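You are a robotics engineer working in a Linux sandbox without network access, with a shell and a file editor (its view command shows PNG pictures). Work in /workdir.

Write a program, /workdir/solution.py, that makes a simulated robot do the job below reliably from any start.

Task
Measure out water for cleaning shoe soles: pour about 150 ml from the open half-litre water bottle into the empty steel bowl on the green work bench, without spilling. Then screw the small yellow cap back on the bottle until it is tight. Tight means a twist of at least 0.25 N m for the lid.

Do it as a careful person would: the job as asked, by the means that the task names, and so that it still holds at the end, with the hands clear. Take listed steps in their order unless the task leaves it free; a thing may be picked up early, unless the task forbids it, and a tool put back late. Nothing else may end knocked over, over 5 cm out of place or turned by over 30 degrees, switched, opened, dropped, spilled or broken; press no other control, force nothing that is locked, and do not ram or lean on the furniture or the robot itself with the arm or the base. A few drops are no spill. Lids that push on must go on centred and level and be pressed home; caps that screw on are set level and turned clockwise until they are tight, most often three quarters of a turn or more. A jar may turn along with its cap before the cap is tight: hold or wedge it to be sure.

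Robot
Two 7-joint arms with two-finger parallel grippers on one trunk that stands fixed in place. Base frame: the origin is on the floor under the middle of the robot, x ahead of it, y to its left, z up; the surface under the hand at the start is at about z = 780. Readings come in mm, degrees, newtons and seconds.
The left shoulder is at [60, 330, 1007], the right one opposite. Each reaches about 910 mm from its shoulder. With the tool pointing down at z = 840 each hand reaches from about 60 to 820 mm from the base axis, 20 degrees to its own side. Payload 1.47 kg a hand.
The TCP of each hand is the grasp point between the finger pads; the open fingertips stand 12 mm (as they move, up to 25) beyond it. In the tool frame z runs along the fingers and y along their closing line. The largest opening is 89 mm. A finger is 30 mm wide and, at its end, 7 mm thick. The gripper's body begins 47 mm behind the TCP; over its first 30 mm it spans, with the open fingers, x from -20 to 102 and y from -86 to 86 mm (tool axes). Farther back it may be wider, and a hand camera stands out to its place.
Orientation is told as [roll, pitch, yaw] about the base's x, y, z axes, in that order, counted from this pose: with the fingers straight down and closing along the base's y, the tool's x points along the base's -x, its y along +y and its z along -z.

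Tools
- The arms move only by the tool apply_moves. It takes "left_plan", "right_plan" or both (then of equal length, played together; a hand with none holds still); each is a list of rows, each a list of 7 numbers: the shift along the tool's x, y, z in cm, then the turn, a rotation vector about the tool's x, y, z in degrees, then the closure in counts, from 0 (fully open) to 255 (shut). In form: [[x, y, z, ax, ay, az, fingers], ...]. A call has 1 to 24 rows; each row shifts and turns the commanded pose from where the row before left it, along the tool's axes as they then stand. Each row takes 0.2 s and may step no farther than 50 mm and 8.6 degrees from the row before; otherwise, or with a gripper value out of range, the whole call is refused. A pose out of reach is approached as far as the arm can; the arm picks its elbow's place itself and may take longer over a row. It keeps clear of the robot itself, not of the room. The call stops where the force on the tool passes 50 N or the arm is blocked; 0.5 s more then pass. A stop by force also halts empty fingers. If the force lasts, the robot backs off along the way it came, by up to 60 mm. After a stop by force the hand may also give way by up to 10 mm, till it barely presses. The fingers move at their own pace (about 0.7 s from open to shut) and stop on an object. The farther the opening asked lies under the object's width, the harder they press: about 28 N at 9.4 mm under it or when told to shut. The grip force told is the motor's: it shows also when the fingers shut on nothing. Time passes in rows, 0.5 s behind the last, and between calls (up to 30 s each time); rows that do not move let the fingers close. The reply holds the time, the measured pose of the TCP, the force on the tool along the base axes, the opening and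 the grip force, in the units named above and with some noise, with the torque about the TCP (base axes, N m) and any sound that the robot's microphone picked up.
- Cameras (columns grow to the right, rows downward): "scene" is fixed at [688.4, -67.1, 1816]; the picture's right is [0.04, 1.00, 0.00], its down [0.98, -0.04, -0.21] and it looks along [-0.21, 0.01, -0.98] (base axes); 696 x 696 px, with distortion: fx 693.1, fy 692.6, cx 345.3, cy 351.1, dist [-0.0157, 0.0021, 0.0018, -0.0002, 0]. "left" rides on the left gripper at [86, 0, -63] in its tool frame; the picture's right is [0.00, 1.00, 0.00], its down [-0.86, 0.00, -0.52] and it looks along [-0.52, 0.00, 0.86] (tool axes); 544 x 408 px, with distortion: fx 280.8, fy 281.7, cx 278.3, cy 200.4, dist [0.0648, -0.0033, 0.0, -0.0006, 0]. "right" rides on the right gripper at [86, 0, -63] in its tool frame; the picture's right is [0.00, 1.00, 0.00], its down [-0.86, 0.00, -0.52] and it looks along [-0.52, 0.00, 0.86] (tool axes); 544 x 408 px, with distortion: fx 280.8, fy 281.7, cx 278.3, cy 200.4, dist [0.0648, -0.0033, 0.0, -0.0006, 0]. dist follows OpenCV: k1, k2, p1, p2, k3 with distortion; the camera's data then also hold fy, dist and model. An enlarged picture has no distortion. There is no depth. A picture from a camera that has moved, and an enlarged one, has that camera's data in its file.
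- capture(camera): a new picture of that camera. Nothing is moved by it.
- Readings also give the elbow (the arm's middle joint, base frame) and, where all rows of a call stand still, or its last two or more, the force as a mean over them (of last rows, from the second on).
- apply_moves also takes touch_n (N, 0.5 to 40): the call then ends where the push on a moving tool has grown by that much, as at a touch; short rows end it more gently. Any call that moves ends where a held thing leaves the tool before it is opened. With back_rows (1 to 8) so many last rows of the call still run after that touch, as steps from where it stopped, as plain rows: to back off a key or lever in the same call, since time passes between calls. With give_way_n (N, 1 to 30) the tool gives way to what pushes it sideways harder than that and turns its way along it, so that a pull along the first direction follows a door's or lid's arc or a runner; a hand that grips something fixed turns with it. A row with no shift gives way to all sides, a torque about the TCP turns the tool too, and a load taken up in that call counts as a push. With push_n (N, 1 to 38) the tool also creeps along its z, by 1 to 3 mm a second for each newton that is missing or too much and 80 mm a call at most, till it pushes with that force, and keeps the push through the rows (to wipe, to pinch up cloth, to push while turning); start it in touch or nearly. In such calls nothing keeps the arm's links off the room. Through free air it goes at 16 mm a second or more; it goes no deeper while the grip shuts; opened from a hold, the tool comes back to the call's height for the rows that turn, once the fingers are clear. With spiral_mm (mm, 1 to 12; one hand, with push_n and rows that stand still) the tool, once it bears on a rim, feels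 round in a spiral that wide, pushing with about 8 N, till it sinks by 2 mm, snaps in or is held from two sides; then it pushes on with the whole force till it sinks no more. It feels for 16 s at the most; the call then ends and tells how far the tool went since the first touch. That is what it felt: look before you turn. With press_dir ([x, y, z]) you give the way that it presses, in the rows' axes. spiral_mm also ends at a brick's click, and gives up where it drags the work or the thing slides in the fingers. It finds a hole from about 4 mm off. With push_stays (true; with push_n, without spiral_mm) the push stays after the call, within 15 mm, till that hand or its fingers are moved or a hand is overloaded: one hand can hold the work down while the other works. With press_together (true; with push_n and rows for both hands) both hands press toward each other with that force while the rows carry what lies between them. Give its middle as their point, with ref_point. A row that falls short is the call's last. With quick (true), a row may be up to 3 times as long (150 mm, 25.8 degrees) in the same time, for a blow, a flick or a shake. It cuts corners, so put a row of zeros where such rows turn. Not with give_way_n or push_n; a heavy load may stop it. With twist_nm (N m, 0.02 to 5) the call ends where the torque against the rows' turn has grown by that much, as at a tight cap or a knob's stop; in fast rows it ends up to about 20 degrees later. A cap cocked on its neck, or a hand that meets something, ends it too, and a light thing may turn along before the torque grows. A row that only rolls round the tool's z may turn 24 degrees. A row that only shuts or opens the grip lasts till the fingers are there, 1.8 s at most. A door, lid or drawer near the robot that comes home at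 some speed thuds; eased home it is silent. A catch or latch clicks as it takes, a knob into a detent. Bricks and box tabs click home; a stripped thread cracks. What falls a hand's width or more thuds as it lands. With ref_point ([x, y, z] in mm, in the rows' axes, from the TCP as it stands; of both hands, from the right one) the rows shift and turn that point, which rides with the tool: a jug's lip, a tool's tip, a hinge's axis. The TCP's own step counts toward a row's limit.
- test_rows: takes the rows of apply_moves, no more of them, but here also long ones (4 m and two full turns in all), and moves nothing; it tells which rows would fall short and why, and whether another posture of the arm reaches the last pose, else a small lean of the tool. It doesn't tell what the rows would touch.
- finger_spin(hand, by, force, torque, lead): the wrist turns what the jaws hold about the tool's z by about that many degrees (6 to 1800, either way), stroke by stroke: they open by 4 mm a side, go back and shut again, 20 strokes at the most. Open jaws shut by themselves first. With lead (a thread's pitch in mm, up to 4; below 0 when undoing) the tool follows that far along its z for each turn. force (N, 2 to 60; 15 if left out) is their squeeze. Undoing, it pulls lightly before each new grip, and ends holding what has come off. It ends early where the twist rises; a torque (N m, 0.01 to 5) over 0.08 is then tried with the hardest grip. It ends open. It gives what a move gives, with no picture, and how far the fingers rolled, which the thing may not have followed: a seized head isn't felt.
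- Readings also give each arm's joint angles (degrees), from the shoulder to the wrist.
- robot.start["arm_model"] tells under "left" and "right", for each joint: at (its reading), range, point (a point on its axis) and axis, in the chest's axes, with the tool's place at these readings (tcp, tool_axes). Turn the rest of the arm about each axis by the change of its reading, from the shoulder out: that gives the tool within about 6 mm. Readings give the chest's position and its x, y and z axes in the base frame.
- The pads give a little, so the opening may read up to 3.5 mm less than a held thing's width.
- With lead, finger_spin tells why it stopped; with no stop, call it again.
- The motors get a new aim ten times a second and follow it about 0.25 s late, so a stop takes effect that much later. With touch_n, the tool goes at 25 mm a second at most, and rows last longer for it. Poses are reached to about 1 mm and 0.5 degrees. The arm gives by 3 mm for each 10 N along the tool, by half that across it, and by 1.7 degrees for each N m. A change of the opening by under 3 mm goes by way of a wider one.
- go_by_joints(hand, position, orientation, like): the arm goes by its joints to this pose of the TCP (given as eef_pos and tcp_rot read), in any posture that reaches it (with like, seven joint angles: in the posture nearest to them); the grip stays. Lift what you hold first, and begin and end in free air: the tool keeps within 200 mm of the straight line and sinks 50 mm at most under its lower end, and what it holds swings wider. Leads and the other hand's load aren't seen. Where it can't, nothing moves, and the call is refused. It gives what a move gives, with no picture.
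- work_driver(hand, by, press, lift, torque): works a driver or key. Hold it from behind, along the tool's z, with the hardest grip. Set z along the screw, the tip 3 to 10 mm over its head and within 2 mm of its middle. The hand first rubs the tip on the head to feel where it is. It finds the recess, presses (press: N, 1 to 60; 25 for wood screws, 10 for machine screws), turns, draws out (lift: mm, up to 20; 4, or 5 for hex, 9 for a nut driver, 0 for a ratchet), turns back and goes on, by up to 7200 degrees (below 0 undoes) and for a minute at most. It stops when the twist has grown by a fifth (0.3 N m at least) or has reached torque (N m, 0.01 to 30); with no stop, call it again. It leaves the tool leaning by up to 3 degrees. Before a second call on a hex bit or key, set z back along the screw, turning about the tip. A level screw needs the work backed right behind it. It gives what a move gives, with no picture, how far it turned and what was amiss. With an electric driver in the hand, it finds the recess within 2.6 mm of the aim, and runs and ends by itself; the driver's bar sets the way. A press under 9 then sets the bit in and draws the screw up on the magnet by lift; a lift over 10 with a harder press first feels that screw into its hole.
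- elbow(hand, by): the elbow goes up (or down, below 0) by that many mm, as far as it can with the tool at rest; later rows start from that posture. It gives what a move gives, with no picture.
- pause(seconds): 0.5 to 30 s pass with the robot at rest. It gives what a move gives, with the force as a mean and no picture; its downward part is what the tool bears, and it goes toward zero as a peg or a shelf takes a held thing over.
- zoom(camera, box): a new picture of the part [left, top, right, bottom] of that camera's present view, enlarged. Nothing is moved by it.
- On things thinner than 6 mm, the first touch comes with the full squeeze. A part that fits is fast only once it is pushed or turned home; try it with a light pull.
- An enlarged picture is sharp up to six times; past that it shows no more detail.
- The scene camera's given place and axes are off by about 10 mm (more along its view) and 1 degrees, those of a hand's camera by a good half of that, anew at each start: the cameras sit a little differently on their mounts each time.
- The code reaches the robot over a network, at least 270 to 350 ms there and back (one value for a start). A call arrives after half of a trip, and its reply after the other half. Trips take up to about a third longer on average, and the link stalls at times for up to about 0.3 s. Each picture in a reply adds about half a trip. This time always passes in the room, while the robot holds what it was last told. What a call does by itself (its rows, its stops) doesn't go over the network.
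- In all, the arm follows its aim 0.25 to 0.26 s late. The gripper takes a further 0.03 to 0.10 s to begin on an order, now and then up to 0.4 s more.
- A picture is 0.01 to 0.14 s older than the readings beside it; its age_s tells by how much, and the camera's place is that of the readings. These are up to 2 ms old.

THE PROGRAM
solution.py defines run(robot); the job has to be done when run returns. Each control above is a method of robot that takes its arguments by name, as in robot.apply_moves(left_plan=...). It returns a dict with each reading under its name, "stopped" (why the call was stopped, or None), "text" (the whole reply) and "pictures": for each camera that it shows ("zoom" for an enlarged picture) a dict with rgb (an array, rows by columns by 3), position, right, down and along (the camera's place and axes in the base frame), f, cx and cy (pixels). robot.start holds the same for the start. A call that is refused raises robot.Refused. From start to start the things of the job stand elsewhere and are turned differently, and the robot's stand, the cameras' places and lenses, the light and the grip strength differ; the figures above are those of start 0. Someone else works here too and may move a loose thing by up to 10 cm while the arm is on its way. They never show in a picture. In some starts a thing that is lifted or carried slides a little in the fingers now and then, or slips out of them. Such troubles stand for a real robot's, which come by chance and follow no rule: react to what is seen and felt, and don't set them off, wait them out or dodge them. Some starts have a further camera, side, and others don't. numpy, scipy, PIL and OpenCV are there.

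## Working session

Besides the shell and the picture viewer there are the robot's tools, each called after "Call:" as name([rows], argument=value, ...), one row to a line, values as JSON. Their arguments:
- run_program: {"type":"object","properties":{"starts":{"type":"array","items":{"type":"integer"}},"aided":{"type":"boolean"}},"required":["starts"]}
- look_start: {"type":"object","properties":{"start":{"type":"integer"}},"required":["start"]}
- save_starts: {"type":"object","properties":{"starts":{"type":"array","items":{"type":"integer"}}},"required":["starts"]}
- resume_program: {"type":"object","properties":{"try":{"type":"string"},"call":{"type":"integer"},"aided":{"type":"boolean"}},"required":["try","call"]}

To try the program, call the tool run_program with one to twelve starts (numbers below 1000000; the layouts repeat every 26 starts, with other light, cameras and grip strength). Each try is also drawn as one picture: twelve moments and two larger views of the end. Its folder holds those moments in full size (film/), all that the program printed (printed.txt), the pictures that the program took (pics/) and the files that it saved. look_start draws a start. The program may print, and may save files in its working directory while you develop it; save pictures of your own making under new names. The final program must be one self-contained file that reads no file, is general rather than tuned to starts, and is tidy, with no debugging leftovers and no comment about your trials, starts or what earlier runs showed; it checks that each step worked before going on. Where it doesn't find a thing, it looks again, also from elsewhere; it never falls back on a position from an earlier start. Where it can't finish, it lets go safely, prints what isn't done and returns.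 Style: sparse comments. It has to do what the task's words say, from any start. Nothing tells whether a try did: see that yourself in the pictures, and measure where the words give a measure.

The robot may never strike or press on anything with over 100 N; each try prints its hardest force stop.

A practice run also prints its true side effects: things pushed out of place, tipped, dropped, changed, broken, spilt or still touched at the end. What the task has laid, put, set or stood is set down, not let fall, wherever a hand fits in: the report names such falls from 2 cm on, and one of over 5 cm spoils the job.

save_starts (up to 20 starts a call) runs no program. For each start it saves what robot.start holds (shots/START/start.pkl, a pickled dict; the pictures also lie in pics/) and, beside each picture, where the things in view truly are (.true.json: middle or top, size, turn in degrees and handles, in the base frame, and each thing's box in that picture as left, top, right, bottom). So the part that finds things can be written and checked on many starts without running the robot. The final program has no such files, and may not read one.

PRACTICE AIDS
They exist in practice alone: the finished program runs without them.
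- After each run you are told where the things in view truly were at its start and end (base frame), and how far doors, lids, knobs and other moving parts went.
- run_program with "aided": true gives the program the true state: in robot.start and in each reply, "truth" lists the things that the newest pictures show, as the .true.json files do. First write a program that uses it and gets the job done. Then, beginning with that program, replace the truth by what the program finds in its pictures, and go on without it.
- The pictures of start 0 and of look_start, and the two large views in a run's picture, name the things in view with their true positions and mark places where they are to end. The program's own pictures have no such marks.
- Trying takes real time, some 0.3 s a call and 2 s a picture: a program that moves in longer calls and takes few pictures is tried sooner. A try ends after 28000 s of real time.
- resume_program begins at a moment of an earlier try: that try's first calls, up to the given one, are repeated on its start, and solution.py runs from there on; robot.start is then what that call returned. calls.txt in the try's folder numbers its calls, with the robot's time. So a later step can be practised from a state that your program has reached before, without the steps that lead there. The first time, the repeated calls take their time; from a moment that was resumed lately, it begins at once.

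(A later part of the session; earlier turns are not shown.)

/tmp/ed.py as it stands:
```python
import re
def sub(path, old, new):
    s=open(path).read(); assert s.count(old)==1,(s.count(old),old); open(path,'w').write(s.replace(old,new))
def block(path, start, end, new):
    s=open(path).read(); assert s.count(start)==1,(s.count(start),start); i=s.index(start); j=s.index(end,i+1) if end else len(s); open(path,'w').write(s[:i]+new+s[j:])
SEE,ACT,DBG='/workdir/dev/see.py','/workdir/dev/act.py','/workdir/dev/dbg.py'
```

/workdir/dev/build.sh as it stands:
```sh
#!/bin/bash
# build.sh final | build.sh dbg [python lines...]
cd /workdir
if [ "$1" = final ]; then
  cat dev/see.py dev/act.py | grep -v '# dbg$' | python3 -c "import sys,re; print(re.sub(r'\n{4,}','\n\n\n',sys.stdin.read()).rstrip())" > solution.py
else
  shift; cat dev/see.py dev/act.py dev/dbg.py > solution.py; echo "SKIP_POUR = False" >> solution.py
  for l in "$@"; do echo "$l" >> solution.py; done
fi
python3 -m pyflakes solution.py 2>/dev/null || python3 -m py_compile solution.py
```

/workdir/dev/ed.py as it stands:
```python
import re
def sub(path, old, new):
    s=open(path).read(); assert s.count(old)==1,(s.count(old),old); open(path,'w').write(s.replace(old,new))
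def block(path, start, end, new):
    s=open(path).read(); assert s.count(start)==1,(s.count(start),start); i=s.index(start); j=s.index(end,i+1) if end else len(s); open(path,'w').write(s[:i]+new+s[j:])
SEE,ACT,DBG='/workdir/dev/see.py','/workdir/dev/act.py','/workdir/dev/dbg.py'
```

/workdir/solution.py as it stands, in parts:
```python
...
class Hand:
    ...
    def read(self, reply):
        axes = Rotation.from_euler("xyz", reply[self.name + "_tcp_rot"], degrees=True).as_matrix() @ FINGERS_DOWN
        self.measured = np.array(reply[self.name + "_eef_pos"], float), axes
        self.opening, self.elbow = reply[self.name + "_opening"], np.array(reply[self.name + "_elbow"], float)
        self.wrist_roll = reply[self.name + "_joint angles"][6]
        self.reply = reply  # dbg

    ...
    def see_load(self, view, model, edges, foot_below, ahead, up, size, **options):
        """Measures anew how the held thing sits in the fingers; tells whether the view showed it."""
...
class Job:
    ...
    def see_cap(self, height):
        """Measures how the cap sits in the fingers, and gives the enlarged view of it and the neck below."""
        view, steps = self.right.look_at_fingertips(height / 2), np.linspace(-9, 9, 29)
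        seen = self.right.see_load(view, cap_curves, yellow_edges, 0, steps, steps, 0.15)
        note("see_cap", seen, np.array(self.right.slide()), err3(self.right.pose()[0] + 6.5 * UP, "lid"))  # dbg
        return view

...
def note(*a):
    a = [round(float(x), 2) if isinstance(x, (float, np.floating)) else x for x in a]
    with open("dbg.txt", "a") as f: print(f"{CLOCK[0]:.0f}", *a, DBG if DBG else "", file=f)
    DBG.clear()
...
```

Call:
run_program(starts=[138,137,141,130,121,144,146,148,150,153], aided=true)

```text
start 138: the program ran to its end; ended at 504 s after 138 calls; force stops 0; side effects: none; picture: runs/039_start138/film.png
truly, at the start (base frame, mm): water bottle middle [701.0, -60.0, 886.0], turned -79.0 degrees; steel water bowl middle [707.0, 271.0, 813.0], turned 56.0 degrees
truly, at the end (base frame, mm): water bottle middle [666.0, -148.0, 886.0], turned -82.0 degrees; steel water bowl middle [707.0, 271.0, 813.0], turned 56.0 degrees; lid middle [666.0, -148.0, 990.0], turned 4.0 degrees
truly, parts that move: right bench drawer slides from 0 (shut) to 330 (open) mm: 0 at the start, 0 to 0 on the way, 0 at the end; right small cupboard door turns from 0 (shut) to 112 (open) degrees: 0 at the start, 0 to 0 on the way, 0 at the end; middle bench drawer slides from 0 (shut) to 330 (open) mm: 0 at the start, 0 to 0 on the way, 0 at the end; left small cupboard door turns from 0 (shut) to 112 (open) degrees: 0 at the start, 0 to 0 on the way, 0 at the end
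Poured 163 ml by weight.
The cap is screwed down tight.

start 137: the program ran to its end; ended at 454 s after 108 calls; force stops 0; side effects: none; picture: runs/039_start137/film.png
truly, at the start (base frame, mm): water bottle middle [818.0, -110.0, 886.0], turned -38.0 degrees; steel water bowl middle [735.0, 160.0, 813.0], turned -136.0 degrees
truly, at the end (base frame, mm): water bottle middle [621.0, -24.0, 886.0], turned -38.0 degrees; steel water bowl middle [735.0, 160.0, 813.0], turned -136.0 degrees; lid middle [621.0, -24.0, 990.0], turned 19.0 degrees
truly, parts that move: left small cupboard door turns from 0 (shut) to 112 (open) degrees: 0 at the start, 0 to 0 on the way, 0 at the end; right bench drawer slides from 0 (shut) to 330 (open) mm: 0 at the start, 0 to 0 on the way, 0 at the end; right small cupboard door turns from 0 (shut) to 112 (open) degrees: 0 at the start, 0 to 0 on the way, 0 at the end; middle bench drawer slides from 0 (shut) to 330 (open) mm: 0 at the start, 0 to 0 on the way, 0 at the end
Poured 156 ml by weight.
The cap is screwed down tight.

start 141: the program ran to its end; ended at 945 s after 459 calls; force stops 0; side effects: none; picture: runs/039_start141/film.png
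truly, at the start (base frame, mm): water bottle middle [809.0, -50.0, 886.0], turned -109.0 degrees; steel water bowl middle [726.0, 232.0, 813.0], turned 120.0 degrees
truly, at the end (base frame, mm): water bottle middle [693.0, -212.0, 886.0], turned -135.0 degrees; steel water bowl middle [726.0, 232.0, 813.0], turned 120.0 degrees; lid middle [693.0, -212.0, 990.0], turned -110.0 degrees
truly, parts that move: right bench drawer slides from 0 (shut) to 330 (open) mm: 0 at the start, 0 to 0 on the way, 0 at the end; right small cupboard door turns from 0 (shut) to 112 (open) degrees: 0 at the start, 0 to 0 on the way, 0 at the end; middle bench drawer slides from 0 (shut) to 330 (open) mm: 0 at the start, 0 to 0 on the way, 0 at the end; left small cupboard door turns from 0 (shut) to 112 (open) degrees: 0 at the start, 0 to 0 on the way, 0 at the end
Poured 148 ml by weight.
Trying again: the right hand lost its hold.
Trying again: the right hand lost its hold.
Trying again: the right hand lost its hold.
Trying again: the right hand lost its hold.
The cap is screwed down tight.

start 130: the program ran to its end; ended at 488 s after 122 calls; force stops 0; side effects: none; picture: runs/039_start130/film.png
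truly, at the start (base frame, mm): water bottle middle [715.0, -131.0, 886.0], turned 179.0 degrees; steel water bowl middle [362.0, 180.0, 813.0], turned 24.0 degrees; lid middle [420.0, -180.0, 786.0], turned -90.0 degrees
truly, at the end (base frame, mm): water bottle middle [497.0, 23.0, 886.0], turned 179.0 degrees; steel water bowl middle [362.0, 180.0, 813.0], turned 24.0 degrees; lid middle [497.0, 23.0, 990.0], turned 16.0 degrees; sole brush middle [646.0, -280.0, 797.0], turned -70.0 degrees; left small cupboard door middle [824.0, 259.0, 1002.0], turned to 0.0 degrees (shut 0.0, open 112.0)
truly, parts that move: left small cupboard door turns from 0 (shut) to 112 (open) degrees: 0 at the start, 0 to 0 on the way, 0 at the end; right small cupboard door turns from 0 (shut) to 112 (open) degrees: 0 at the start, 0 to 0 on the way, 0 at the end; right bench drawer slides from 0 (shut) to 330 (open) mm: 0 at the start, 0 to 0 on the way, 0 at the end
Poured 157 ml by weight.
The cap is screwed down tight.

start 121: the program ran to its end; ended at 510 s after 135 calls; force stops 0; side effects: none; picture: runs/039_start121/film.png
truly, at the start (base frame, mm): water bottle middle [781.0, 141.0, 886.0], turned 79.0 degrees; steel water bowl middle [926.0, 388.0, 813.0], turned -75.0 degrees
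truly, at the end (base frame, mm): water bottle middle [671.0, -166.0, 886.0], turned 47.0 degrees; steel water bowl middle [926.0, 388.0, 813.0], turned -75.0 degrees; lid middle [671.0, -166.0, 990.0], turned -6.0 degrees
truly, parts that move: right bench drawer slides from 0 (shut) to 330 (open) mm: 0 at the start, 0 to 0 on the way, 0 at the end; middle bench drawer slides from 0 (shut) to 330 (open) mm: 0 at the start, 0 to 0 on the way, 0 at the end; right small cupboard door turns from 0 (shut) to 112 (open) degrees: 0 at the start, 0 to 0 on the way, 0 at the end; left small cupboard door turns from 0 (shut) to 112 (open) degrees: 0 at the start, 0 to 0 on the way, 0 at the end
Poured 151 ml by weight.
The cap is screwed down tight.

start 144: the program ran to its end; ended at 521 s after 138 calls; force stops 0; side effects: none; picture: runs/039_start144/film.png
truly, at the start (base frame, mm): water bottle middle [693.0, -99.0, 886.0], turned -108.0 degrees; steel water bowl middle [706.0, 151.0, 813.0], turned 2.0 degrees
truly, at the end (base frame, mm): water bottle middle [696.0, -214.0, 886.0], turned -113.0 degrees; steel water bowl middle [706.0, 151.0, 813.0], turned 2.0 degrees; lid middle [696.0, -214.0, 990.0], turned -1.0 degrees
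truly, parts that move: right bench drawer slides from 0 (shut) to 330 (open) mm: 0 at the start, 0 to 0 on the way, 0 at the end; right small cupboard door turns from 0 (shut) to 112 (open) degrees: 0 at the start, 0 to 0 on the way, 0 at the end; left small cupboard door turns from 0 (shut) to 112 (open) degrees: 0 at the start, 0 to 0 on the way, 0 at the end; middle bench drawer slides from 0 (shut) to 330 (open) mm: 0 at the start, 0 to 0 on the way, 0 at the end
Poured 147 ml by weight.
The cap is screwed down tight.

start 146: the program ran to its end; ended at 485 s after 132 calls; force stops 0; side effects: none; picture: runs/039_start146/film.png
truly, at the start (base frame, mm): water bottle middle [694.0, 107.0, 886.0], turned -93.0 degrees; steel water bowl middle [834.0, 335.0, 813.0], turned 73.0 degrees
truly, at the end (base frame, mm): water bottle middle [691.0, -211.0, 886.0], turned -107.0 degrees; steel water bowl middle [834.0, 335.0, 813.0], turned 73.0 degrees; lid middle [691.0, -211.0, 990.0], turned 5.0 degrees
truly, parts that move: right bench drawer slides from 0 (shut) to 330 (open) mm: 0 at the start, 0 to 0 on the way, 0 at the end; middle bench drawer slides from 0 (shut) to 330 (open) mm: 0 at the start, 0 to 0 on the way, 0 at the end; left small cupboard door turns from 0 (shut) to 112 (open) degrees: 0 at the start, 0 to 0 on the way, 0 at the end; right small cupboard door turns from 0 (shut) to 112 (open) degrees: 0 at the start, 0 to 0 on the way, 0 at the end
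Poured 147 ml by weight.
The cap is screwed down tight.

start 148: the program ran to its end; ended at 544 s after 170 calls; force stops 0; side effects: none; picture: runs/039_start148/film.png
truly, at the start (base frame, mm): water bottle middle [852.0, -118.0, 886.0], turned 97.0 degrees; steel water bowl middle [747.0, 332.0, 813.0], turned 88.0 degrees
truly, at the end (base frame, mm): water bottle middle [697.0, -211.0, 886.0], turned 98.0 degrees; steel water bowl middle [747.0, 332.0, 813.0], turned 88.0 degrees; lid middle [697.0, -211.0, 990.0], turned -2.0 degrees
truly, parts that move: right bench drawer slides from 0 (shut) to 330 (open) mm: 0 at the start, 0 to 0 on the way, 0 at the end; right small cupboard door turns from 0 (shut) to 112 (open) degrees: 0 at the start, 0 to 0 on the way, 0 at the end; middle bench drawer slides from 0 (shut) to 330 (open) mm: 0 at the start, 0 to 0 on the way, 0 at the end; left small cupboard door turns from 0 (shut) to 112 (open) degrees: 0 at the start, 0 to 0 on the way, 0 at the end
Poured 146 ml by weight.
The cap is screwed down tight.

start 150: the program ran to its end; ended at 501 s after 128 calls; force stops 0; side effects: none; picture: runs/039_start150/film.png
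truly, at the start (base frame, mm): water bottle middle [903.0, 99.0, 886.0], turned -10.0 degrees; steel water bowl middle [738.0, 362.0, 813.0], turned -82.0 degrees
truly, at the end (base frame, mm): water bottle middle [621.0, -154.0, 886.0], turned -46.0 degrees; steel water bowl middle [738.0, 362.0, 813.0], turned -82.0 degrees; lid middle [621.0, -154.0, 990.0], turned 0.0 degrees
truly, parts that move: left small cupboard door turns from 0 (shut) to 112 (open) degrees: 0 at the start, 0 to 0 on the way, 0 at the end; right small cupboard door turns from 0 (shut) to 112 (open) degrees: 0 at the start, 0 to 0 on the way, 0 at the end; right bench drawer slides from 0 (shut) to 330 (open) mm: 0 at the start, 0 to 0 on the way, 0 at the end; middle bench drawer slides from 0 (shut) to 330 (open) mm: 0 at the start, 0 to 0 on the way, 0 at the end
Poured 152 ml by weight.
The cap is screwed down tight.

start 153: the program ran to its end; ended at 503 s after 118 calls; force stops 0; side effects: none; picture: runs/039_start153/film.png
truly, at the start (base frame, mm): water bottle middle [561.0, 10.0, 886.0], turned 27.0 degrees; steel water bowl middle [787.0, 196.0, 813.0], turned -57.0 degrees
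truly, at the end (base frame, mm): water bottle middle [624.0, -25.0, 886.0], turned 23.0 degrees; steel water bowl middle [787.0, 196.0, 813.0], turned -57.0 degrees; lid middle [624.0, -25.0, 990.0], turned 16.0 degrees
truly, parts that move: left small cupboard door turns from 0 (shut) to 112 (open) degrees: 0 at the start, 0 to 0 on the way, 0 at the end; right bench drawer slides from 0 (shut) to 330 (open) mm: 0 at the start, 0 to 0 on the way, 0 at the end; middle bench drawer slides from 0 (shut) to 330 (open) mm: 0 at the start, 0 to 0 on the way, 0 at the end; right small cupboard door turns from 0 (shut) to 112 (open) degrees: 0 at the start, 0 to 0 on the way, 0 at the end
Poured 153 ml by weight.
The cap is screwed down tight.
```

```bash
cd /workdir; for d in runs/039_*; do echo $d; grep -E "^[0-9]+ (weight|pour|REF|tip_to)" $d/dbg.txt | cut -c1-60 | tr '\n' '|'; echo; done
```

```text
runs/039_start121
89 weight 4.12 |123 weight 4.14 |144 tip_to 83.36 83.01 82.86 |145 tip_to 83.36 83.19 83.26 |162 pour 83.24 101.06 102.96 102.61 |168 tip_to 84.66 84.31 84.2 |169 tip_to 84.66 84.49 84.2 |170 tip_to 84.66 84.66 84.59 |201 pour 84.41 128.41 139.65 135.77 |205 tip_to 84.84 84.49 84.47 |206 tip_to 84.84 84.66 84.47 |208 tip_to 84.84 84.84 84.87 |238 pour 84.73 135.8 144.75 144.12 |278 weight 2.65 |343 REF 143.22 144.24 |
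runs/039_start130
112 weight 4.18 |145 weight 4.16 |165 tip_to 83.19 82.84 82.43 |166 tip_to 83.19 83.01 82.94 |167 tip_to 83.19 83.19 83.31 |185 pour 83.29 102.25 111.11 109.6 |190 tip_to 84.5 84.15 84.27 |191 tip_to 84.5 84.33 84.27 |192 tip_to 84.5 84.5 84.27 |193 tip_to 84.5 84.68 84.74 |224 pour 84.73 135.79 137.61 139.83 |228 tip_to 85.03 84.68 84.74 |229 tip_to 85.03 84.86 84.74 |230 tip_to 85.03 85.03 85.1 |261 pour 85.11 144.74 156.98 153.7 |300 weight 2.63 |365 REF 148.83 153.92 |
runs/039_start137
83 weight 4.12 |116 weight 4.13 |136 tip_to 83.38 83.03 82.85 |138 tip_to 83.38 83.21 83.26 |155 pour 83.35 103.62 101.43 102.51 |160 tip_to 84.77 84.42 84.62 |191 pour 84.79 137.13 135.07 135.45 |196 tip_to 85.22 84.87 84.72 |197 tip_to 85.22 85.05 85.03 |198 tip_to 85.22 85.22 85.12 |229 pour 85.17 146.05 147.3 146.12 |268 weight 2.59 |333 REF 153.92 154.43 |
runs/039_start138
100 weight 4.07 |133 weight 4.1 |152 tip_to 83.56 83.21 83.12 |153 tip_to 83.56 83.38 83.12 |154 tip_to 83.56 83.56 83.65 |172 pour 83.65 110.71 100.41 103.1 |176 tip_to 85.06 84.71 84.74 |177 tip_to 85.06 84.89 84.74 |178 tip_to 85.06 85.06 85.31 |209 pour 85.32 149.48 140.16 140.85 |213 tip_to 85.59 85.24 85.18 |214 tip_to 85.59 85.42 85.18 |215 tip_to 85.59 85.59 85.75 |246 pour 85.77 160.01 160.55 156.88 |284 weight 2.49 |348 REF 171.76 168.2 |
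runs/039_start141
85 weight 4.2 |118 weight 4.1 |138 tip_to 83.28 82.93 83.06 |139 tip_to 83.28 83.1 83.06 |140 tip_to 83.28 83.28 83.06 |141 tip_to 83.28 83.45 83.64 |159 pour 83.66 110.92 106.01 109.2 |163 tip_to 84.89 84.54 84.49 |164 tip_to 84.89 84.71 84.76 |195 pour 84.77 136.87 131.5 132.96 |199 tip_to 85.29 84.94 84.76 |200 tip_to 85.29 85.11 85.21 |231 pour 85.24 147.63 152.91 149.23 |270 weight 2.7 |334 REF 146.79 149.85 |
runs/039_start144
85 weight 4.15 |118 weight 4.16 |138 tip_to 83.25 82.9 83.14 |155 pour 83.12 98.28 107.54 105.27 |160 tip_to 84.46 84.11 83.92 |161 tip_to 84.46 84.29 84.17 |162 tip_to 84.46 84.46 84.17 |163 tip_to 84.46 84.64 84.63 |194 pour 84.53 131.15 136.09 136.9 |198 tip_to 84.92 84.57 84.63 |199 tip_to 84.92 84.75 84.63 |200 tip_to 84.92 84.92 85.11 |231 pour 85.06 143.62 153.41 151.8 |269 weight 2.71 |333 REF 149.34 152.91 |
runs/039_start146
82 weight 4.07 |115 weight 4.15 |134 tip_to 83.45 83.1 82.98 |135 tip_to 83.45 83.28 83.34 |152 pour 83.45 105.96 104.99 104.98 |157 tip_to 84.8 84.45 84.37 |158 tip_to 84.8 84.63 84.42 |159 tip_to 84.8 84.8 84.86 |189 pour 84.89 139.63 138.63 138.64 |193 tip_to 85.23 84.88 84.73 |194 tip_to 85.23 85.06 85.09 |225 pour 85.21 146.99 145.77 145.86 |263 weight 2.67 |327 REF 144.75 143.73 |
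runs/039_start148
156 weight 4.14 |190 weight 4.07 |210 tip_to 83.47 83.12 83.28 |211 tip_to 83.47 83.3 83.28 |212 tip_to 83.47 83.47 83.28 |213 tip_to 83.47 83.65 83.91 |231 pour 83.86 115.55 109.58 111.36 |236 tip_to 85.02 84.67 84.41 |237 tip_to 85.02 84.85 84.65 |238 tip_to 85.02 85.02 84.91 |269 pour 84.93 140.52 149.34 144.13 |308 weight 2.67 |373 REF 144.75 143.22 |
runs/039_start150
87 weight 4.12 |120 weight 4.12 |140 tip_to 83.41 83.06 82.76 |142 tip_to 83.41 83.23 83.29 |159 pour 83.31 102.85 102.96 102.91 |164 tip_to 84.73 84.38 84.58 |195 pour 84.53 131.08 126.4 128.3 |199 tip_to 85.18 84.83 84.91 |200 tip_to 85.18 85.0 84.81 |201 tip_to 85.18 85.18 85.14 |232 pour 85.18 146.23 150.87 147.9 |271 weight 2.63 |336 REF 153.41 153.41 |
runs/039_start153
87 weight 4.14 |120 weight 4.13 |141 tip_to 83.34 82.99 83.05 |142 tip_to 83.34 83.17 83.01 |143 tip_to 83.34 83.34 83.37 |160 pour 83.37 104.05 107.54 106.76 |165 tip_to 84.66 84.31 84.36 |166 tip_to 84.66 84.49 84.36 |167 tip_to 84.66 84.66 84.67 |198 pour 84.69 134.9 139.14 138.53 |203 tip_to 85.03 84.68 84.63 |204 tip_to 85.03 84.86 84.99 |234 pour 84.98 141.65 142.2 143.43 |239 tip_to 85.24 84.89 85.03 |240 tip_to 85.24 85.06 85.03 |241 tip_to 85.24 85.24 85.03 |242 tip_to 85.24 85.41 85.43 |273 pour 85.37 150.7 150.36 151.21 |312 weight 2.63 |377 REF 148.32 149.85 |
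```

```bash
cd /workdir && awk '$1>380' runs/039_start141/dbg.txt | grep -v -E "see_bottle|close_in|set_down" | cut -c1-175
```

```text
383 off right [ 0.7  1.2 -6.1] {'stopped': 'stopped in row 14 (right hand): the held thing left the tool; the commanded pose is now the measured one', 'heard': 'thud'} 
406 cap 110 8.05 30 [ 0.5 -0.7] True ([828.0, -224.0, 786.0], [780.0, 793.0], -59.0, 180) [1.0, 0.73]
444 cap 110 8.08 30 [0.7 0.3] True ([828.0, -224.0, 786.0], [780.0, 793.0], -59.0, 180) [1.0, 0.61]
447 cap 35 8.08 30 [-0.9 -0.9] True ([828.0, -224.0, 786.0], [780.0, 793.0], -59.0, 180) [0.73]
450 cap 0 8.08 30 [-1.2 -0.2] True ([828.0, -224.0, 786.0], [780.0, 793.0], -59.0, 180) [0.68]
491 cap 110 99.12 65 [-0.1 -0.1] True ([695.0, -228.0, 786.0], [780.0, 793.0], -58.0, 180) [0.82, 0.43, 1.0]
494 cap 35 99.12 65 [ 0.3 -0.7] True ([695.0, -228.0, 786.0], [780.0, 793.0], -58.0, 180) [0.52, 0.77]
497 cap 0 99.12 65 [ 0.5 -0.4] True ([695.0, -228.0, 786.0], [780.0, 793.0], -58.0, 180) [0.57, 0.61]
515 on side [ 692.2 -211.2  808.8] ([695.0, -229.0, 796.0], [775.0, 816.0], 9.0, 90) 
521 swung [ 697.7 -243.7  810.3] ([695.0, -229.0, 796.0], [775.0, 816.0], 9.0, 90) 
536 flipped [ 692.7 -218.   809.1] ([695.0, -232.0, 786.0], [780.0, 793.0], 75.0, 0) 
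553 search bottle [743.8  64.1] [-3.2  1.1] [0.7, 0.81]
579 cap 110 8.82 0 [1.1 0.1] False ([695.0, -232.0, 786.0], [780.0, 793.0], 75.0, 0) [0.86]
582 cap 35 8.82 0 [ 0.2 -0.4] False ([695.0, -232.0, 786.0], [780.0, 793.0], 75.0, 0) [0.93]
584 cap 0 8.82 0 [0.1 0.2] False ([695.0, -232.0, 786.0], [780.0, 793.0], 75.0, 0) [0.93]
592 off right [  0.7  -1.3 -31.9] {'stopped': 'stopped in row 13 (right hand): the held thing left the tool; the commanded pose is now the measured one', 'heard': 'thud'} 
613 cap 110 13.76 24 [ 0.5 -0.7] True ([784.0, -155.0, 786.0], [780.0, 793.0], -149.0, 180) [1.0, 0.66]
650 cap 110 13.69 24 [ 0.6 -0.7] True ([784.0, -155.0, 786.0], [780.0, 793.0], -149.0, 180) [1.0, 0.66]
653 cap 35 13.69 24 [-1.2 -1.2] True ([784.0, -155.0, 786.0], [780.0, 793.0], -149.0, 180) [0.75]
656 cap 0 13.69 24 [-1.6 -1.3] True ([784.0, -155.0, 786.0], [780.0, 793.0], -149.0, 180) [0.64]
698 cap 110 99.33 65 [-0.2  0.1] True ([696.0, -227.0, 786.0], [780.0, 793.0], -154.0, 180) [0.82, 0.57, 1.0]
700 cap 35 99.33 65 [ 0.2 -0. ] True ([696.0, -227.0, 786.0], [780.0, 793.0], -154.0, 180) [0.57, 0.75]
703 cap 0 99.33 65 [ 0.2 -0.2] True ([696.0, -227.0, 786.0], [780.0, 793.0], -154.0, 180) [0.48, 0.64]
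721 on side [ 693.2 -210.   808.8] ([699.0, -226.0, 796.0], [775.0, 817.0], -171.0, 90) 
727 swung [ 698.5 -242.3  809.7] ([699.0, -226.0, 796.0], [775.0, 817.0], -171.0, 90) 
737 off right [  -0.1    0.1 -199.4] {'stopped': 'stopped in row 1 (right hand): the held thing left the tool; the commanded pose is now the measured one'} 
759 cap 110 101.11 65 [-1.3 -0. ] False ([696.0, -206.0, 786.0], [780.0, 793.0], 154.0, 0) [0.68, 1.0]
773 search bottle [744.5  63.7] [-2.5  1.7] [0.66, 0.81]
799 cap 110 11.11 0 [ 0.3 -0. ] False ([696.0, -206.0, 786.0], [780.0, 793.0], 154.0, 0) [0.91]
802 cap 35 11.11 0 [-0.2 -0.4] False ([696.0, -206.0, 786.0], [780.0, 793.0], 154.0, 0) [0.95]
805 cap 0 11.11 0 [-0. -0.] False ([696.0, -206.0, 786.0], [780.0, 793.0], 154.0, 0) [0.95]
811 off right [   0.5    0.1 -201.4] {'stopped': 'stopped in row 1 (right hand): the held thing left the tool; the commanded pose is now the measured one'} 
826 cap 110 11.99 0 [ 0.2 -0. ] False ([686.0, -200.0, 786.0], [780.0, 793.0], 163.0, 0) [1.0, 0.82]
829 cap 35 11.99 0 [-0.7 -0.4] False ([686.0, -200.0, 786.0], [780.0, 793.0], 163.0, 0) [0.93]
832 cap 0 11.99 0 [-0.5 -0.2] False ([686.0, -200.0, 786.0], [780.0, 793.0], 163.0, 0) [0.93]
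842 carry [746.6  63.1 877. ] [ 694. -212.] 13.0 [0. 0.] [0. 0.] 
877 see_cap True [-0.  -0.2 -0.7  0. ] [-0.1  0.  -0.6] [0.89]
877 neck [ 0.  -0.1] [0. 0.] [0.86]
879 see_cap True [ 0.  -0.3 -0.7  0. ] [-0.6  0.1 -0.7] [0.86]
879 neck [-0.1  0.1] [-0.7  1.2] [0.8]
886 seat True 6.85 ([694.0, -213.0, 993.0], [986.0, 1000.0], 162.0, 0) 
914 off right [-0.5  0.5 -3.5] {'stopped': 'the twist at the wrist rose to the torque asked for', 'fingers rolled': 265.0, 'strokes': 4} 
914 spin 265.0 0.4 ([693.0, -212.0, 990.0], [984.0, 997.0], -109.0, 0) ([693.0, -212.0, 886.0], [780.0, 993.0], -135.0, 0) 
928 off right [-0.6  0.5  1.7] {'stopped': 'the twist at the wrist rose to the torque asked for', 'fingers rolled': 2.0, 'strokes': 2} 
928 spin 2.0 0.4 ([693.0, -212.0, 990.0], [983.0, 997.0], -110.0, 0) ([692.0, -212.0, 887.0], [780.0, 993.0], -135.0, 0) 
928 gap 0.63 ([693.0, -212.0, 990.0], [983.0, 997.0], -110.0, 0) [0.73, 0.86]
```

```bash
cd /workdir && grep -E "see_bottle|pour|weight|stance|off " runs/039_start138/dbg.txt | awk '$1<360' | cut -c1-150; grep -v "^[0-9]*      " runs/039_start138/trace.txt | awk '$1>170 && $1<290' | cut -c1-75
```

```text
38 stance [742.9 133.4 890. ] 114.63 24.63 5.0 5.0 
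40 see_bottle True [-0.5 -0.1 -0.1  0.1] [-0.9  0.5 -0.8] 0.0 0 [0.85]
47 see_bottle True [-0.7 -0.1 -0.   0.3] [-1.9  0.3 -0.8] 0.0 0 [0.85]
53 stance [744.9 148.5 890. ] 115.88 25.88 5.0 5.0 
58 see_bottle True [-0.6 -0.1 -0.1  0.2] [-1.8 -0.3 -0.7] 0.0 0 [0.77]
65 see_bottle True [-0.7 -0.1 -0.   0.3] [-1.4 -0.1 -0.1] 0.0 1 [0.81]
100 see_bottle True [-0.7 -0.1 -0.   0.3] [-1.4 -0.1 -0.1] 0.0 1 [0.81]
100 weight 4.07 
133 see_bottle True [-0.7 -0.1 -0.1  0.3] [-1.4 -0.1 -0.1] 0.0 1 [0.81]
133 weight 4.1 
138 see_bottle True [-0.6 -0.1 -0.1  0.1] [-1.3 -0.5 -0. ] 35.47 36 [0.85]
144 see_bottle True [-0.6 -0.2 -0.6  0.7] [-0.6 -0.8 -0.9] 70.54 71 [0.85]
172 see_bottle True [-0.6 -0.  -0.3  0.3] [-0.8 -1.1  0.3] 83.65 84 [0.88]
172 pour 83.65 110.71 100.41 103.1 
209 see_bottle True [-0.5 -0.  -0.4  0.4] [-0.5 -0.5 -0.1] 85.32 85 [0.87]
209 pour 85.32 149.48 140.16 140.85 
246 see_bottle True [-0.5 -0.  -0.4  0.4] [-0.4 -0.6  0.1] 85.77 86 [0.88]
246 pour 85.77 160.01 160.55 156.88 
256 see_bottle True [-0.7 -0.1  0.   0.3] [-1.  -0.8 -0.5] 0.39 0 [0.75]
284 see_bottle True [-0.7 -0.1 -0.   0.3] [-1.  -0.8 -0.6] 0.36 0 [0.77]
284 weight 2.49 
354 see_bottle True [-0.5 -0.2 -0.   0.2] [-1.1 -0.6 -0.8] 0.0 0 [0.79]
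358 see_bottle True [-0.7 -0.2  0.   0.4] [-1.9 -0.1 -0.1] 0.0 0 [0.88]
172 pause  L [742 148 890] [ 0.9  0.6 -2.9] 61.2 R [ 468   57 1379] [-0.1  
176 apply l L [742 148 890] [-0.9  0.4 -4.3] 61.2 R [ 468   57 1379] [0.4 0
177 apply l L [742 149 890] [-0.9 -0.1 -3.1] 61.2 R [ 468   57 1379] [ 0.2 
178 apply l L [742 148 890] [ 0.2 -0.2 -2.5] 61.2 R [ 468   57 1379] [ 0.3 
183 pause  L [742 149 890] [-0.1 -0.6 -2.3] 61.2 R [ 468   57 1379] [-0.1  
209 pause  L [742 149 890] [ 0.3  0.2 -2.1] 61.2 R [ 468   57 1379] [ 0.6  
213 apply l L [742 149 890] [ 0.  -0.7 -3. ] 61.2 R [ 468   57 1379] [-0.6 
214 apply l L [743 147 891] [ 1.  -1.  -3.1] 61.2 R [ 468   57 1379] [-0.2 
215 apply l L [742 149 890] [ 0.  -0.6 -2.1] 61.2 R [ 468   57 1379] [0.7 0
220 pause  L [742 149 890] [-0.1 -0.3 -3.4] 61.2 R [ 468   57 1379] [ 0.5 -
246 pause  L [742 149 890] [-0.5 -1.1 -3. ] 61.2 R [ 468   57 1379] [ 0.1  
251 apply l L [742 148 890] [-0.5 -0.2 -2.8] 61.2 R [ 468   57 1379] [-0.7 
256 apply l L [743 147 890] [ 0.   0.9 -3. ] 61.2 R [ 468   57 1379] [-0.3 
284 pause  L [743 147 890] [-0.2 -0.9 -2.6] 61.2 R [ 468   57 1379] [-0.3  
```

```bash
cd /workdir && python3 - <<'E'
import sys; sys.path.insert(0,'dev')
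from ed import *
sub(ACT,"        seen = self.right.see_load(view, cap_curves","        self.right.see_load(view, cap_curves")
sub(ACT,'note("see_cap", seen, ','note("see_cap", ')
E
dev/build.sh final && cat > dev/lint.py <<'E'
import ast,re,collections
src=open('/workdir/solution.py').read(); t=ast.parse(src)
for f in ast.walk(t):
    if isinstance(f,ast.FunctionDef):
        st={n.id for n in ast.walk(f) if isinstance(n,ast.Name) and isinstance(n.ctx,ast.Store)}|{a.arg for a in f.args.args}
        ld={n.id for n in ast.walk(f) if isinstance(n,ast.Name) and isinstance(n.ctx,ast.Load)}
        u=st-ld-{'_','self'}
        if u: print('unused in',f.name,u)
words=collections.Counter(re.findall(r'\w+',src))
for n in ast.walk(t):
    if isinstance(n,(ast.FunctionDef,ast.ClassDef)) and words[n.name]<2: print('unused def',n.name)
    if isinstance(n,ast.Attribute) and isinstance(n.ctx,ast.Store) and words[n.attr]<2: print('unused attr',n.attr)
for n in t.body:
    if isinstance(n,ast.Assign):
        for x in ast.walk(n.targets[0]):
            if isinstance(x,ast.Name) and words[x.id]<2: print('unused const',x.id)
import builtins
defined={n.id for n in ast.walk(t) if isinstance(n,ast.Name) and isinstance(n.ctx,ast.Store)}|{n.name for n in ast.walk(t) if isinstance(n,(ast.FunctionDef,ast.ClassDef,ast.ExceptHandler))}|{n.arg for n in ast.walk(t) if isinstance(n,ast.arg)}|{(a.asname or a.name) for n in ast.walk(t) if isinstance(n,(ast.Import,ast.ImportFrom)) for a in n.names}|set(dir(builtins))
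print('undefined',{n.id for n in ast.walk(t) if isinstance(n,ast.Name)}-defined,'long lines',sum(len(l)>120 for l in src.splitlines()),'lines',src.count('\n'))
E
python3 dev/lint.py; diff dev/solution_037.py solution.py | grep -c '^[<>]'; cp solution.py dev/solution_040.py
```

```text
undefined set() long lines 0 lines 1484
58
```

Call:
run_program(starts=[156,157,158,159,160,161,162,163,164,165,166,167])

```text
start 156: the program ran to its end; ended at 462 s after 130 calls; force stops 0; side effects: none; picture: runs/040_start156/film.png
truly, at the start (base frame, mm): water bottle middle [715.0, -131.0, 886.0], turned 179.0 degrees; steel water bowl middle [362.0, 180.0, 813.0], turned 24.0 degrees; lid middle [420.0, -180.0, 786.0], turned -90.0 degrees
truly, at the end (base frame, mm): water bottle middle [499.0, 21.0, 886.0], turned 170.0 degrees; steel water bowl middle [362.0, 180.0, 813.0], turned 24.0 degrees; lid middle [499.0, 21.0, 990.0], turned 21.0 degrees; sole brush middle [646.0, -280.0, 797.0], turned -70.0 degrees; left small cupboard door middle [824.0, 259.0, 1002.0], turned to 0.0 degrees (shut 0.0, open 112.0)
truly, parts that move: right small cupboard door turns from 0 (shut) to 112 (open) degrees: 0 at the start, 0 to 0 on the way, 0 at the end; left small cupboard door turns from 0 (shut) to 112 (open) degrees: 0 at the start, 0 to 0 on the way, 0 at the end; right bench drawer slides from 0 (shut) to 330 (open) mm: 0 at the start, 0 to 0 on the way, 0 at the end; middle bench drawer slides from 0 (shut) to 330 (open) mm: 0 at the start, 0 to 0 on the way, 0 at the end
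Poured 150 ml by weight.
The cap is screwed down tight.

start 157: the program ran to its end; ended at 430 s after 125 calls; force stops 0; side effects: none; picture: runs/040_start157/film.png
truly, at the start (base frame, mm): water bottle middle [747.0, -64.0, 886.0], turned -141.0 degrees; steel water bowl middle [882.0, 200.0, 813.0], turned -45.0 degrees
truly, at the end (base frame, mm): water bottle middle [622.0, -157.0, 886.0], turned -165.0 degrees; steel water bowl middle [882.0, 200.0, 813.0], turned -45.0 degrees; lid middle [622.0, -157.0, 990.0], turned 0.0 degrees
truly, parts that move: left small cupboard door turns from 0 (shut) to 112 (open) degrees: 0 at the start, 0 to 0 on the way, 0 at the end; right small cupboard door turns from 0 (shut) to 112 (open) degrees: 0 at the start, 0 to 0 on the way, 0 at the end; right bench drawer slides from 0 (shut) to 330 (open) mm: 0 at the start, 0 to 0 on the way, 0 at the end
Poured 143 ml by weight.
The cap is screwed down tight.

start 158: the program ran to its end; ended at 436 s after 132 calls; force stops 0; side effects: none; picture: runs/040_start158/film.png
truly, at the start (base frame, mm): water bottle middle [846.0, 141.0, 886.0], turned 156.0 degrees; steel water bowl middle [893.0, 307.0, 813.0], turned 67.0 degrees
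truly, at the end (base frame, mm): water bottle middle [671.0, -178.0, 886.0], turned 135.0 degrees; steel water bowl middle [893.0, 307.0, 813.0], turned 67.0 degrees; lid middle [671.0, -178.0, 990.0], turned -1.0 degrees
truly, parts that move: right bench drawer slides from 0 (shut) to 330 (open) mm: 0 at the start, 0 to 0 on the way, 0 at the end; middle bench drawer slides from 0 (shut) to 330 (open) mm: 0 at the start, 0 to 0 on the way, 0 at the end; right small cupboard door turns from 0 (shut) to 112 (open) degrees: 0 at the start, 0 to 0 on the way, 0 at the end; left small cupboard door turns from 0 (shut) to 112 (open) degrees: 0 at the start, 0 to 0 on the way, 0 at the end
Poured 150 ml by weight.
The cap is screwed down tight.

start 159: the program ran to its end; ended at 422 s after 129 calls; force stops 0; side effects: none; picture: runs/040_start159/film.png
truly, at the start (base frame, mm): water bottle middle [672.0, 14.0, 886.0], turned 158.0 degrees; steel water bowl middle [772.0, 251.0, 813.0], turned -71.0 degrees
truly, at the end (base frame, mm): water bottle middle [667.0, -154.0, 886.0], turned 141.0 degrees; steel water bowl middle [772.0, 251.0, 813.0], turned -71.0 degrees; lid middle [667.0, -154.0, 990.0], turned 0.0 degrees; sole brush middle [764.0, -280.0, 797.0], turned -70.0 degrees
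truly, parts that move: right bench drawer slides from 0 (shut) to 330 (open) mm: 0 at the start, 0 to 0 on the way, 0 at the end; right small cupboard door turns from 0 (shut) to 112 (open) degrees: 0 at the start, 0 to 0 on the way, 0 at the end; middle bench drawer slides from 0 (shut) to 330 (open) mm: 0 at the start, 0 to 0 on the way, 0 at the end; left small cupboard door turns from 0 (shut) to 112 (open) degrees: 0 at the start, 0 to 0 on the way, 0 at the end
Poured 142 ml by weight.
The cap is screwed down tight.

start 160: the program ran to its end; ended at 459 s after 138 calls; force stops 0; side effects: none; picture: runs/040_start160/film.png
truly, at the start (base frame, mm): water bottle middle [823.0, 54.0, 886.0], turned 76.0 degrees; steel water bowl middle [605.0, 208.0, 813.0], turned 9.0 degrees
truly, at the end (base frame, mm): water bottle middle [622.0, -162.0, 886.0], turned 43.0 degrees; steel water bowl middle [605.0, 208.0, 813.0], turned 9.0 degrees; lid middle [622.0, -162.0, 990.0], turned -1.0 degrees; sole brush middle [722.0, -230.0, 797.0], turned -70.0 degrees
truly, parts that move: left small cupboard door turns from 0 (shut) to 112 (open) degrees: 0 at the start, 0 to 0 on the way, 0 at the end; right small cupboard door turns from 0 (shut) to 112 (open) degrees: 0 at the start, 0 to 0 on the way, 0 at the end; right bench drawer slides from 0 (shut) to 330 (open) mm: 0 at the start, 0 to 0 on the way, 0 at the end
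Poured 148 ml by weight.
The cap is screwed down tight.

start 161: the program ran to its end; ended at 386 s after 109 calls; force stops 0; side effects: none; picture: runs/040_start161/film.png
truly, at the start (base frame, mm): water bottle middle [901.0, 124.0, 886.0], turned -45.0 degrees; steel water bowl middle [790.0, 297.0, 813.0], turned 99.0 degrees
truly, at the end (base frame, mm): water bottle middle [617.0, -17.0, 886.0], turned -67.0 degrees; steel water bowl middle [790.0, 297.0, 813.0], turned 99.0 degrees; lid middle [617.0, -17.0, 990.0], turned 17.0 degrees
truly, parts that move: left small cupboard door turns from 0 (shut) to 112 (open) degrees: 0 at the start, 0 to 0 on the way, 0 at the end; middle bench drawer slides from 0 (shut) to 330 (open) mm: 0 at the start, 0 to 0 on the way, 0 at the end; right bench drawer slides from 0 (shut) to 330 (open) mm: 0 at the start, 0 to 0 on the way, 0 at the end; right small cupboard door turns from 0 (shut) to 112 (open) degrees: 0 at the start, 0 to 0 on the way, 0 at the end
Poured 141 ml by weight.
The cap is screwed down tight.

start 162: the program ran to its end; ended at 440 s after 125 calls; force stops 0; side effects: none; picture: runs/040_start162/film.png
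truly, at the start (base frame, mm): water bottle middle [626.0, -310.0, 886.0], turned -110.0 degrees; steel water bowl middle [643.0, 136.0, 813.0], turned 169.0 degrees
truly, at the end (base frame, mm): water bottle middle [624.0, -155.0, 886.0], turned -107.0 degrees; steel water bowl middle [643.0, 136.0, 813.0], turned 169.0 degrees; lid middle [624.0, -155.0, 990.0], turned -30.0 degrees
truly, parts that move: left small cupboard door turns from 0 (shut) to 112 (open) degrees: 0 at the start, 0 to 0 on the way, 0 at the end; right bench drawer slides from 0 (shut) to 330 (open) mm: 0 at the start, 0 to 0 on the way, 0 at the end; right small cupboard door turns from 0 (shut) to 112 (open) degrees: 0 at the start, 0 to 0 on the way, 0 at the end
Poured 145 ml by weight.
The cap is screwed down tight.

start 163: the program ran to its end; ended at 544 s after 146 calls; force stops 0; side effects: none; picture: runs/040_start163/film.png
truly, at the start (base frame, mm): water bottle middle [818.0, -110.0, 886.0], turned -38.0 degrees; steel water bowl middle [735.0, 160.0, 813.0], turned -136.0 degrees
truly, at the end (base frame, mm): water bottle middle [620.0, -16.0, 886.0], turned -38.0 degrees; steel water bowl middle [735.0, 160.0, 813.0], turned -136.0 degrees; lid middle [620.0, -16.0, 990.0], turned 20.0 degrees
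truly, parts that move: left small cupboard door turns from 0 (shut) to 112 (open) degrees: 0 at the start, 0 to 0 on the way, 0 at the end; right bench drawer slides from 0 (shut) to 330 (open) mm: 0 at the start, 0 to 0 on the way, 0 at the end; right small cupboard door turns from 0 (shut) to 112 (open) degrees: 0 at the start, 0 to 0 on the way, 0 at the end; middle bench drawer slides from 0 (shut) to 330 (open) mm: 0 at the start, 0 to 0 on the way, 0 at the end
Poured 159 ml by weight.
The cap is screwed down tight.

start 164: the program ran to its end; ended at 454 s after 129 calls; force stops 0; side effects: none; picture: runs/040_start164/film.png
truly, at the start (base frame, mm): water bottle middle [701.0, -60.0, 886.0], turned -79.0 degrees; steel water bowl middle [707.0, 271.0, 813.0], turned 56.0 degrees
truly, at the end (base frame, mm): water bottle middle [664.0, -154.0, 886.0], turned -82.0 degrees; steel water bowl middle [707.0, 271.0, 813.0], turned 56.0 degrees; lid middle [664.0, -154.0, 990.0], turned 5.0 degrees
truly, parts that move: right bench drawer slides from 0 (shut) to 330 (open) mm: 0 at the start, 0 to 0 on the way, 0 at the end; right small cupboard door turns from 0 (shut) to 112 (open) degrees: 0 at the start, 0 to 0 on the way, 0 at the end; middle bench drawer slides from 0 (shut) to 330 (open) mm: 0 at the start, 0 to 0 on the way, 0 at the end; left small cupboard door turns from 0 (shut) to 112 (open) degrees: 0 at the start, 0 to 0 on the way, 0 at the end
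Poured 161 ml by weight.
The cap is screwed down tight.

start 165: the program ran to its end; ended at 442 s after 128 calls; force stops 0; side effects: none; picture: runs/040_start165/film.png
truly, at the start (base frame, mm): water bottle middle [858.0, 50.0, 886.0], turned -83.0 degrees; steel water bowl middle [743.0, 485.0, 813.0], turned 170.0 degrees
truly, at the end (base frame, mm): water bottle middle [677.0, -152.0, 886.0], turned -104.0 degrees; steel water bowl middle [743.0, 485.0, 813.0], turned 170.0 degrees; lid middle [677.0, -152.0, 990.0], turned 2.0 degrees
truly, parts that move: right bench drawer slides from 0 (shut) to 330 (open) mm: 0 at the start, 0 to 0 on the way, 0 at the end; right small cupboard door turns from 0 (shut) to 112 (open) degrees: 0 at the start, 0 to 0 on the way, 0 at the end; left small cupboard door turns from 0 (shut) to 112 (open) degrees: 0 at the start, 0 to 0 on the way, 0 at the end; middle bench drawer slides from 0 (shut) to 330 (open) mm: 0 at the start, 0 to 0 on the way, 0 at the end
Poured 151 ml by weight.
The cap is screwed down tight.

start 166: the program ran to its end; ended at 433 s after 125 calls; force stops 0; side effects: none; picture: runs/040_start166/film.png
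truly, at the start (base frame, mm): water bottle middle [786.0, 237.0, 886.0], turned -29.0 degrees; steel water bowl middle [689.0, 498.0, 813.0], turned -129.0 degrees
truly, at the end (base frame, mm): water bottle middle [671.0, -144.0, 886.0], turned -62.0 degrees; steel water bowl middle [689.0, 498.0, 813.0], turned -129.0 degrees; lid middle [671.0, -144.0, 990.0], turned -2.0 degrees
truly, parts that move: middle bench drawer slides from 0 (shut) to 330 (open) mm: 0 at the start, 0 to 0 on the way, 0 at the end; right bench drawer slides from 0 (shut) to 330 (open) mm: 0 at the start, 0 to 0 on the way, 0 at the end; left small cupboard door turns from 0 (shut) to 112 (open) degrees: 0 at the start, 0 to 0 on the way, 0 at the end; right small cupboard door turns from 0 (shut) to 112 (open) degrees: 0 at the start, 0 to 0 on the way, 0 at the end
Poured 145 ml by weight.
The cap is screwed down tight.

start 167: the program ran to its end; ended at 424 s after 129 calls; force stops 0; side effects: none; picture: runs/040_start167/film.png
truly, at the start (base frame, mm): water bottle middle [809.0, -50.0, 886.0], turned -109.0 degrees; steel water bowl middle [726.0, 232.0, 813.0], turned 120.0 degrees
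truly, at the end (base frame, mm): water bottle middle [694.0, -212.0, 886.0], turned -125.0 degrees; steel water bowl middle [726.0, 232.0, 813.0], turned 120.0 degrees; lid middle [694.0, -212.0, 990.0], turned -1.0 degrees
truly, parts that move: right bench drawer slides from 0 (shut) to 330 (open) mm: 0 at the start, 0 to 0 on the way, 0 at the end; right small cupboard door turns from 0 (shut) to 112 (open) degrees: 0 at the start, 0 to 0 on the way, 0 at the end; middle bench drawer slides from 0 (shut) to 330 (open) mm: 0 at the start, 0 to 0 on the way, 0 at the end
Poured 151 ml by weight.
The cap is screwed down tight.
```

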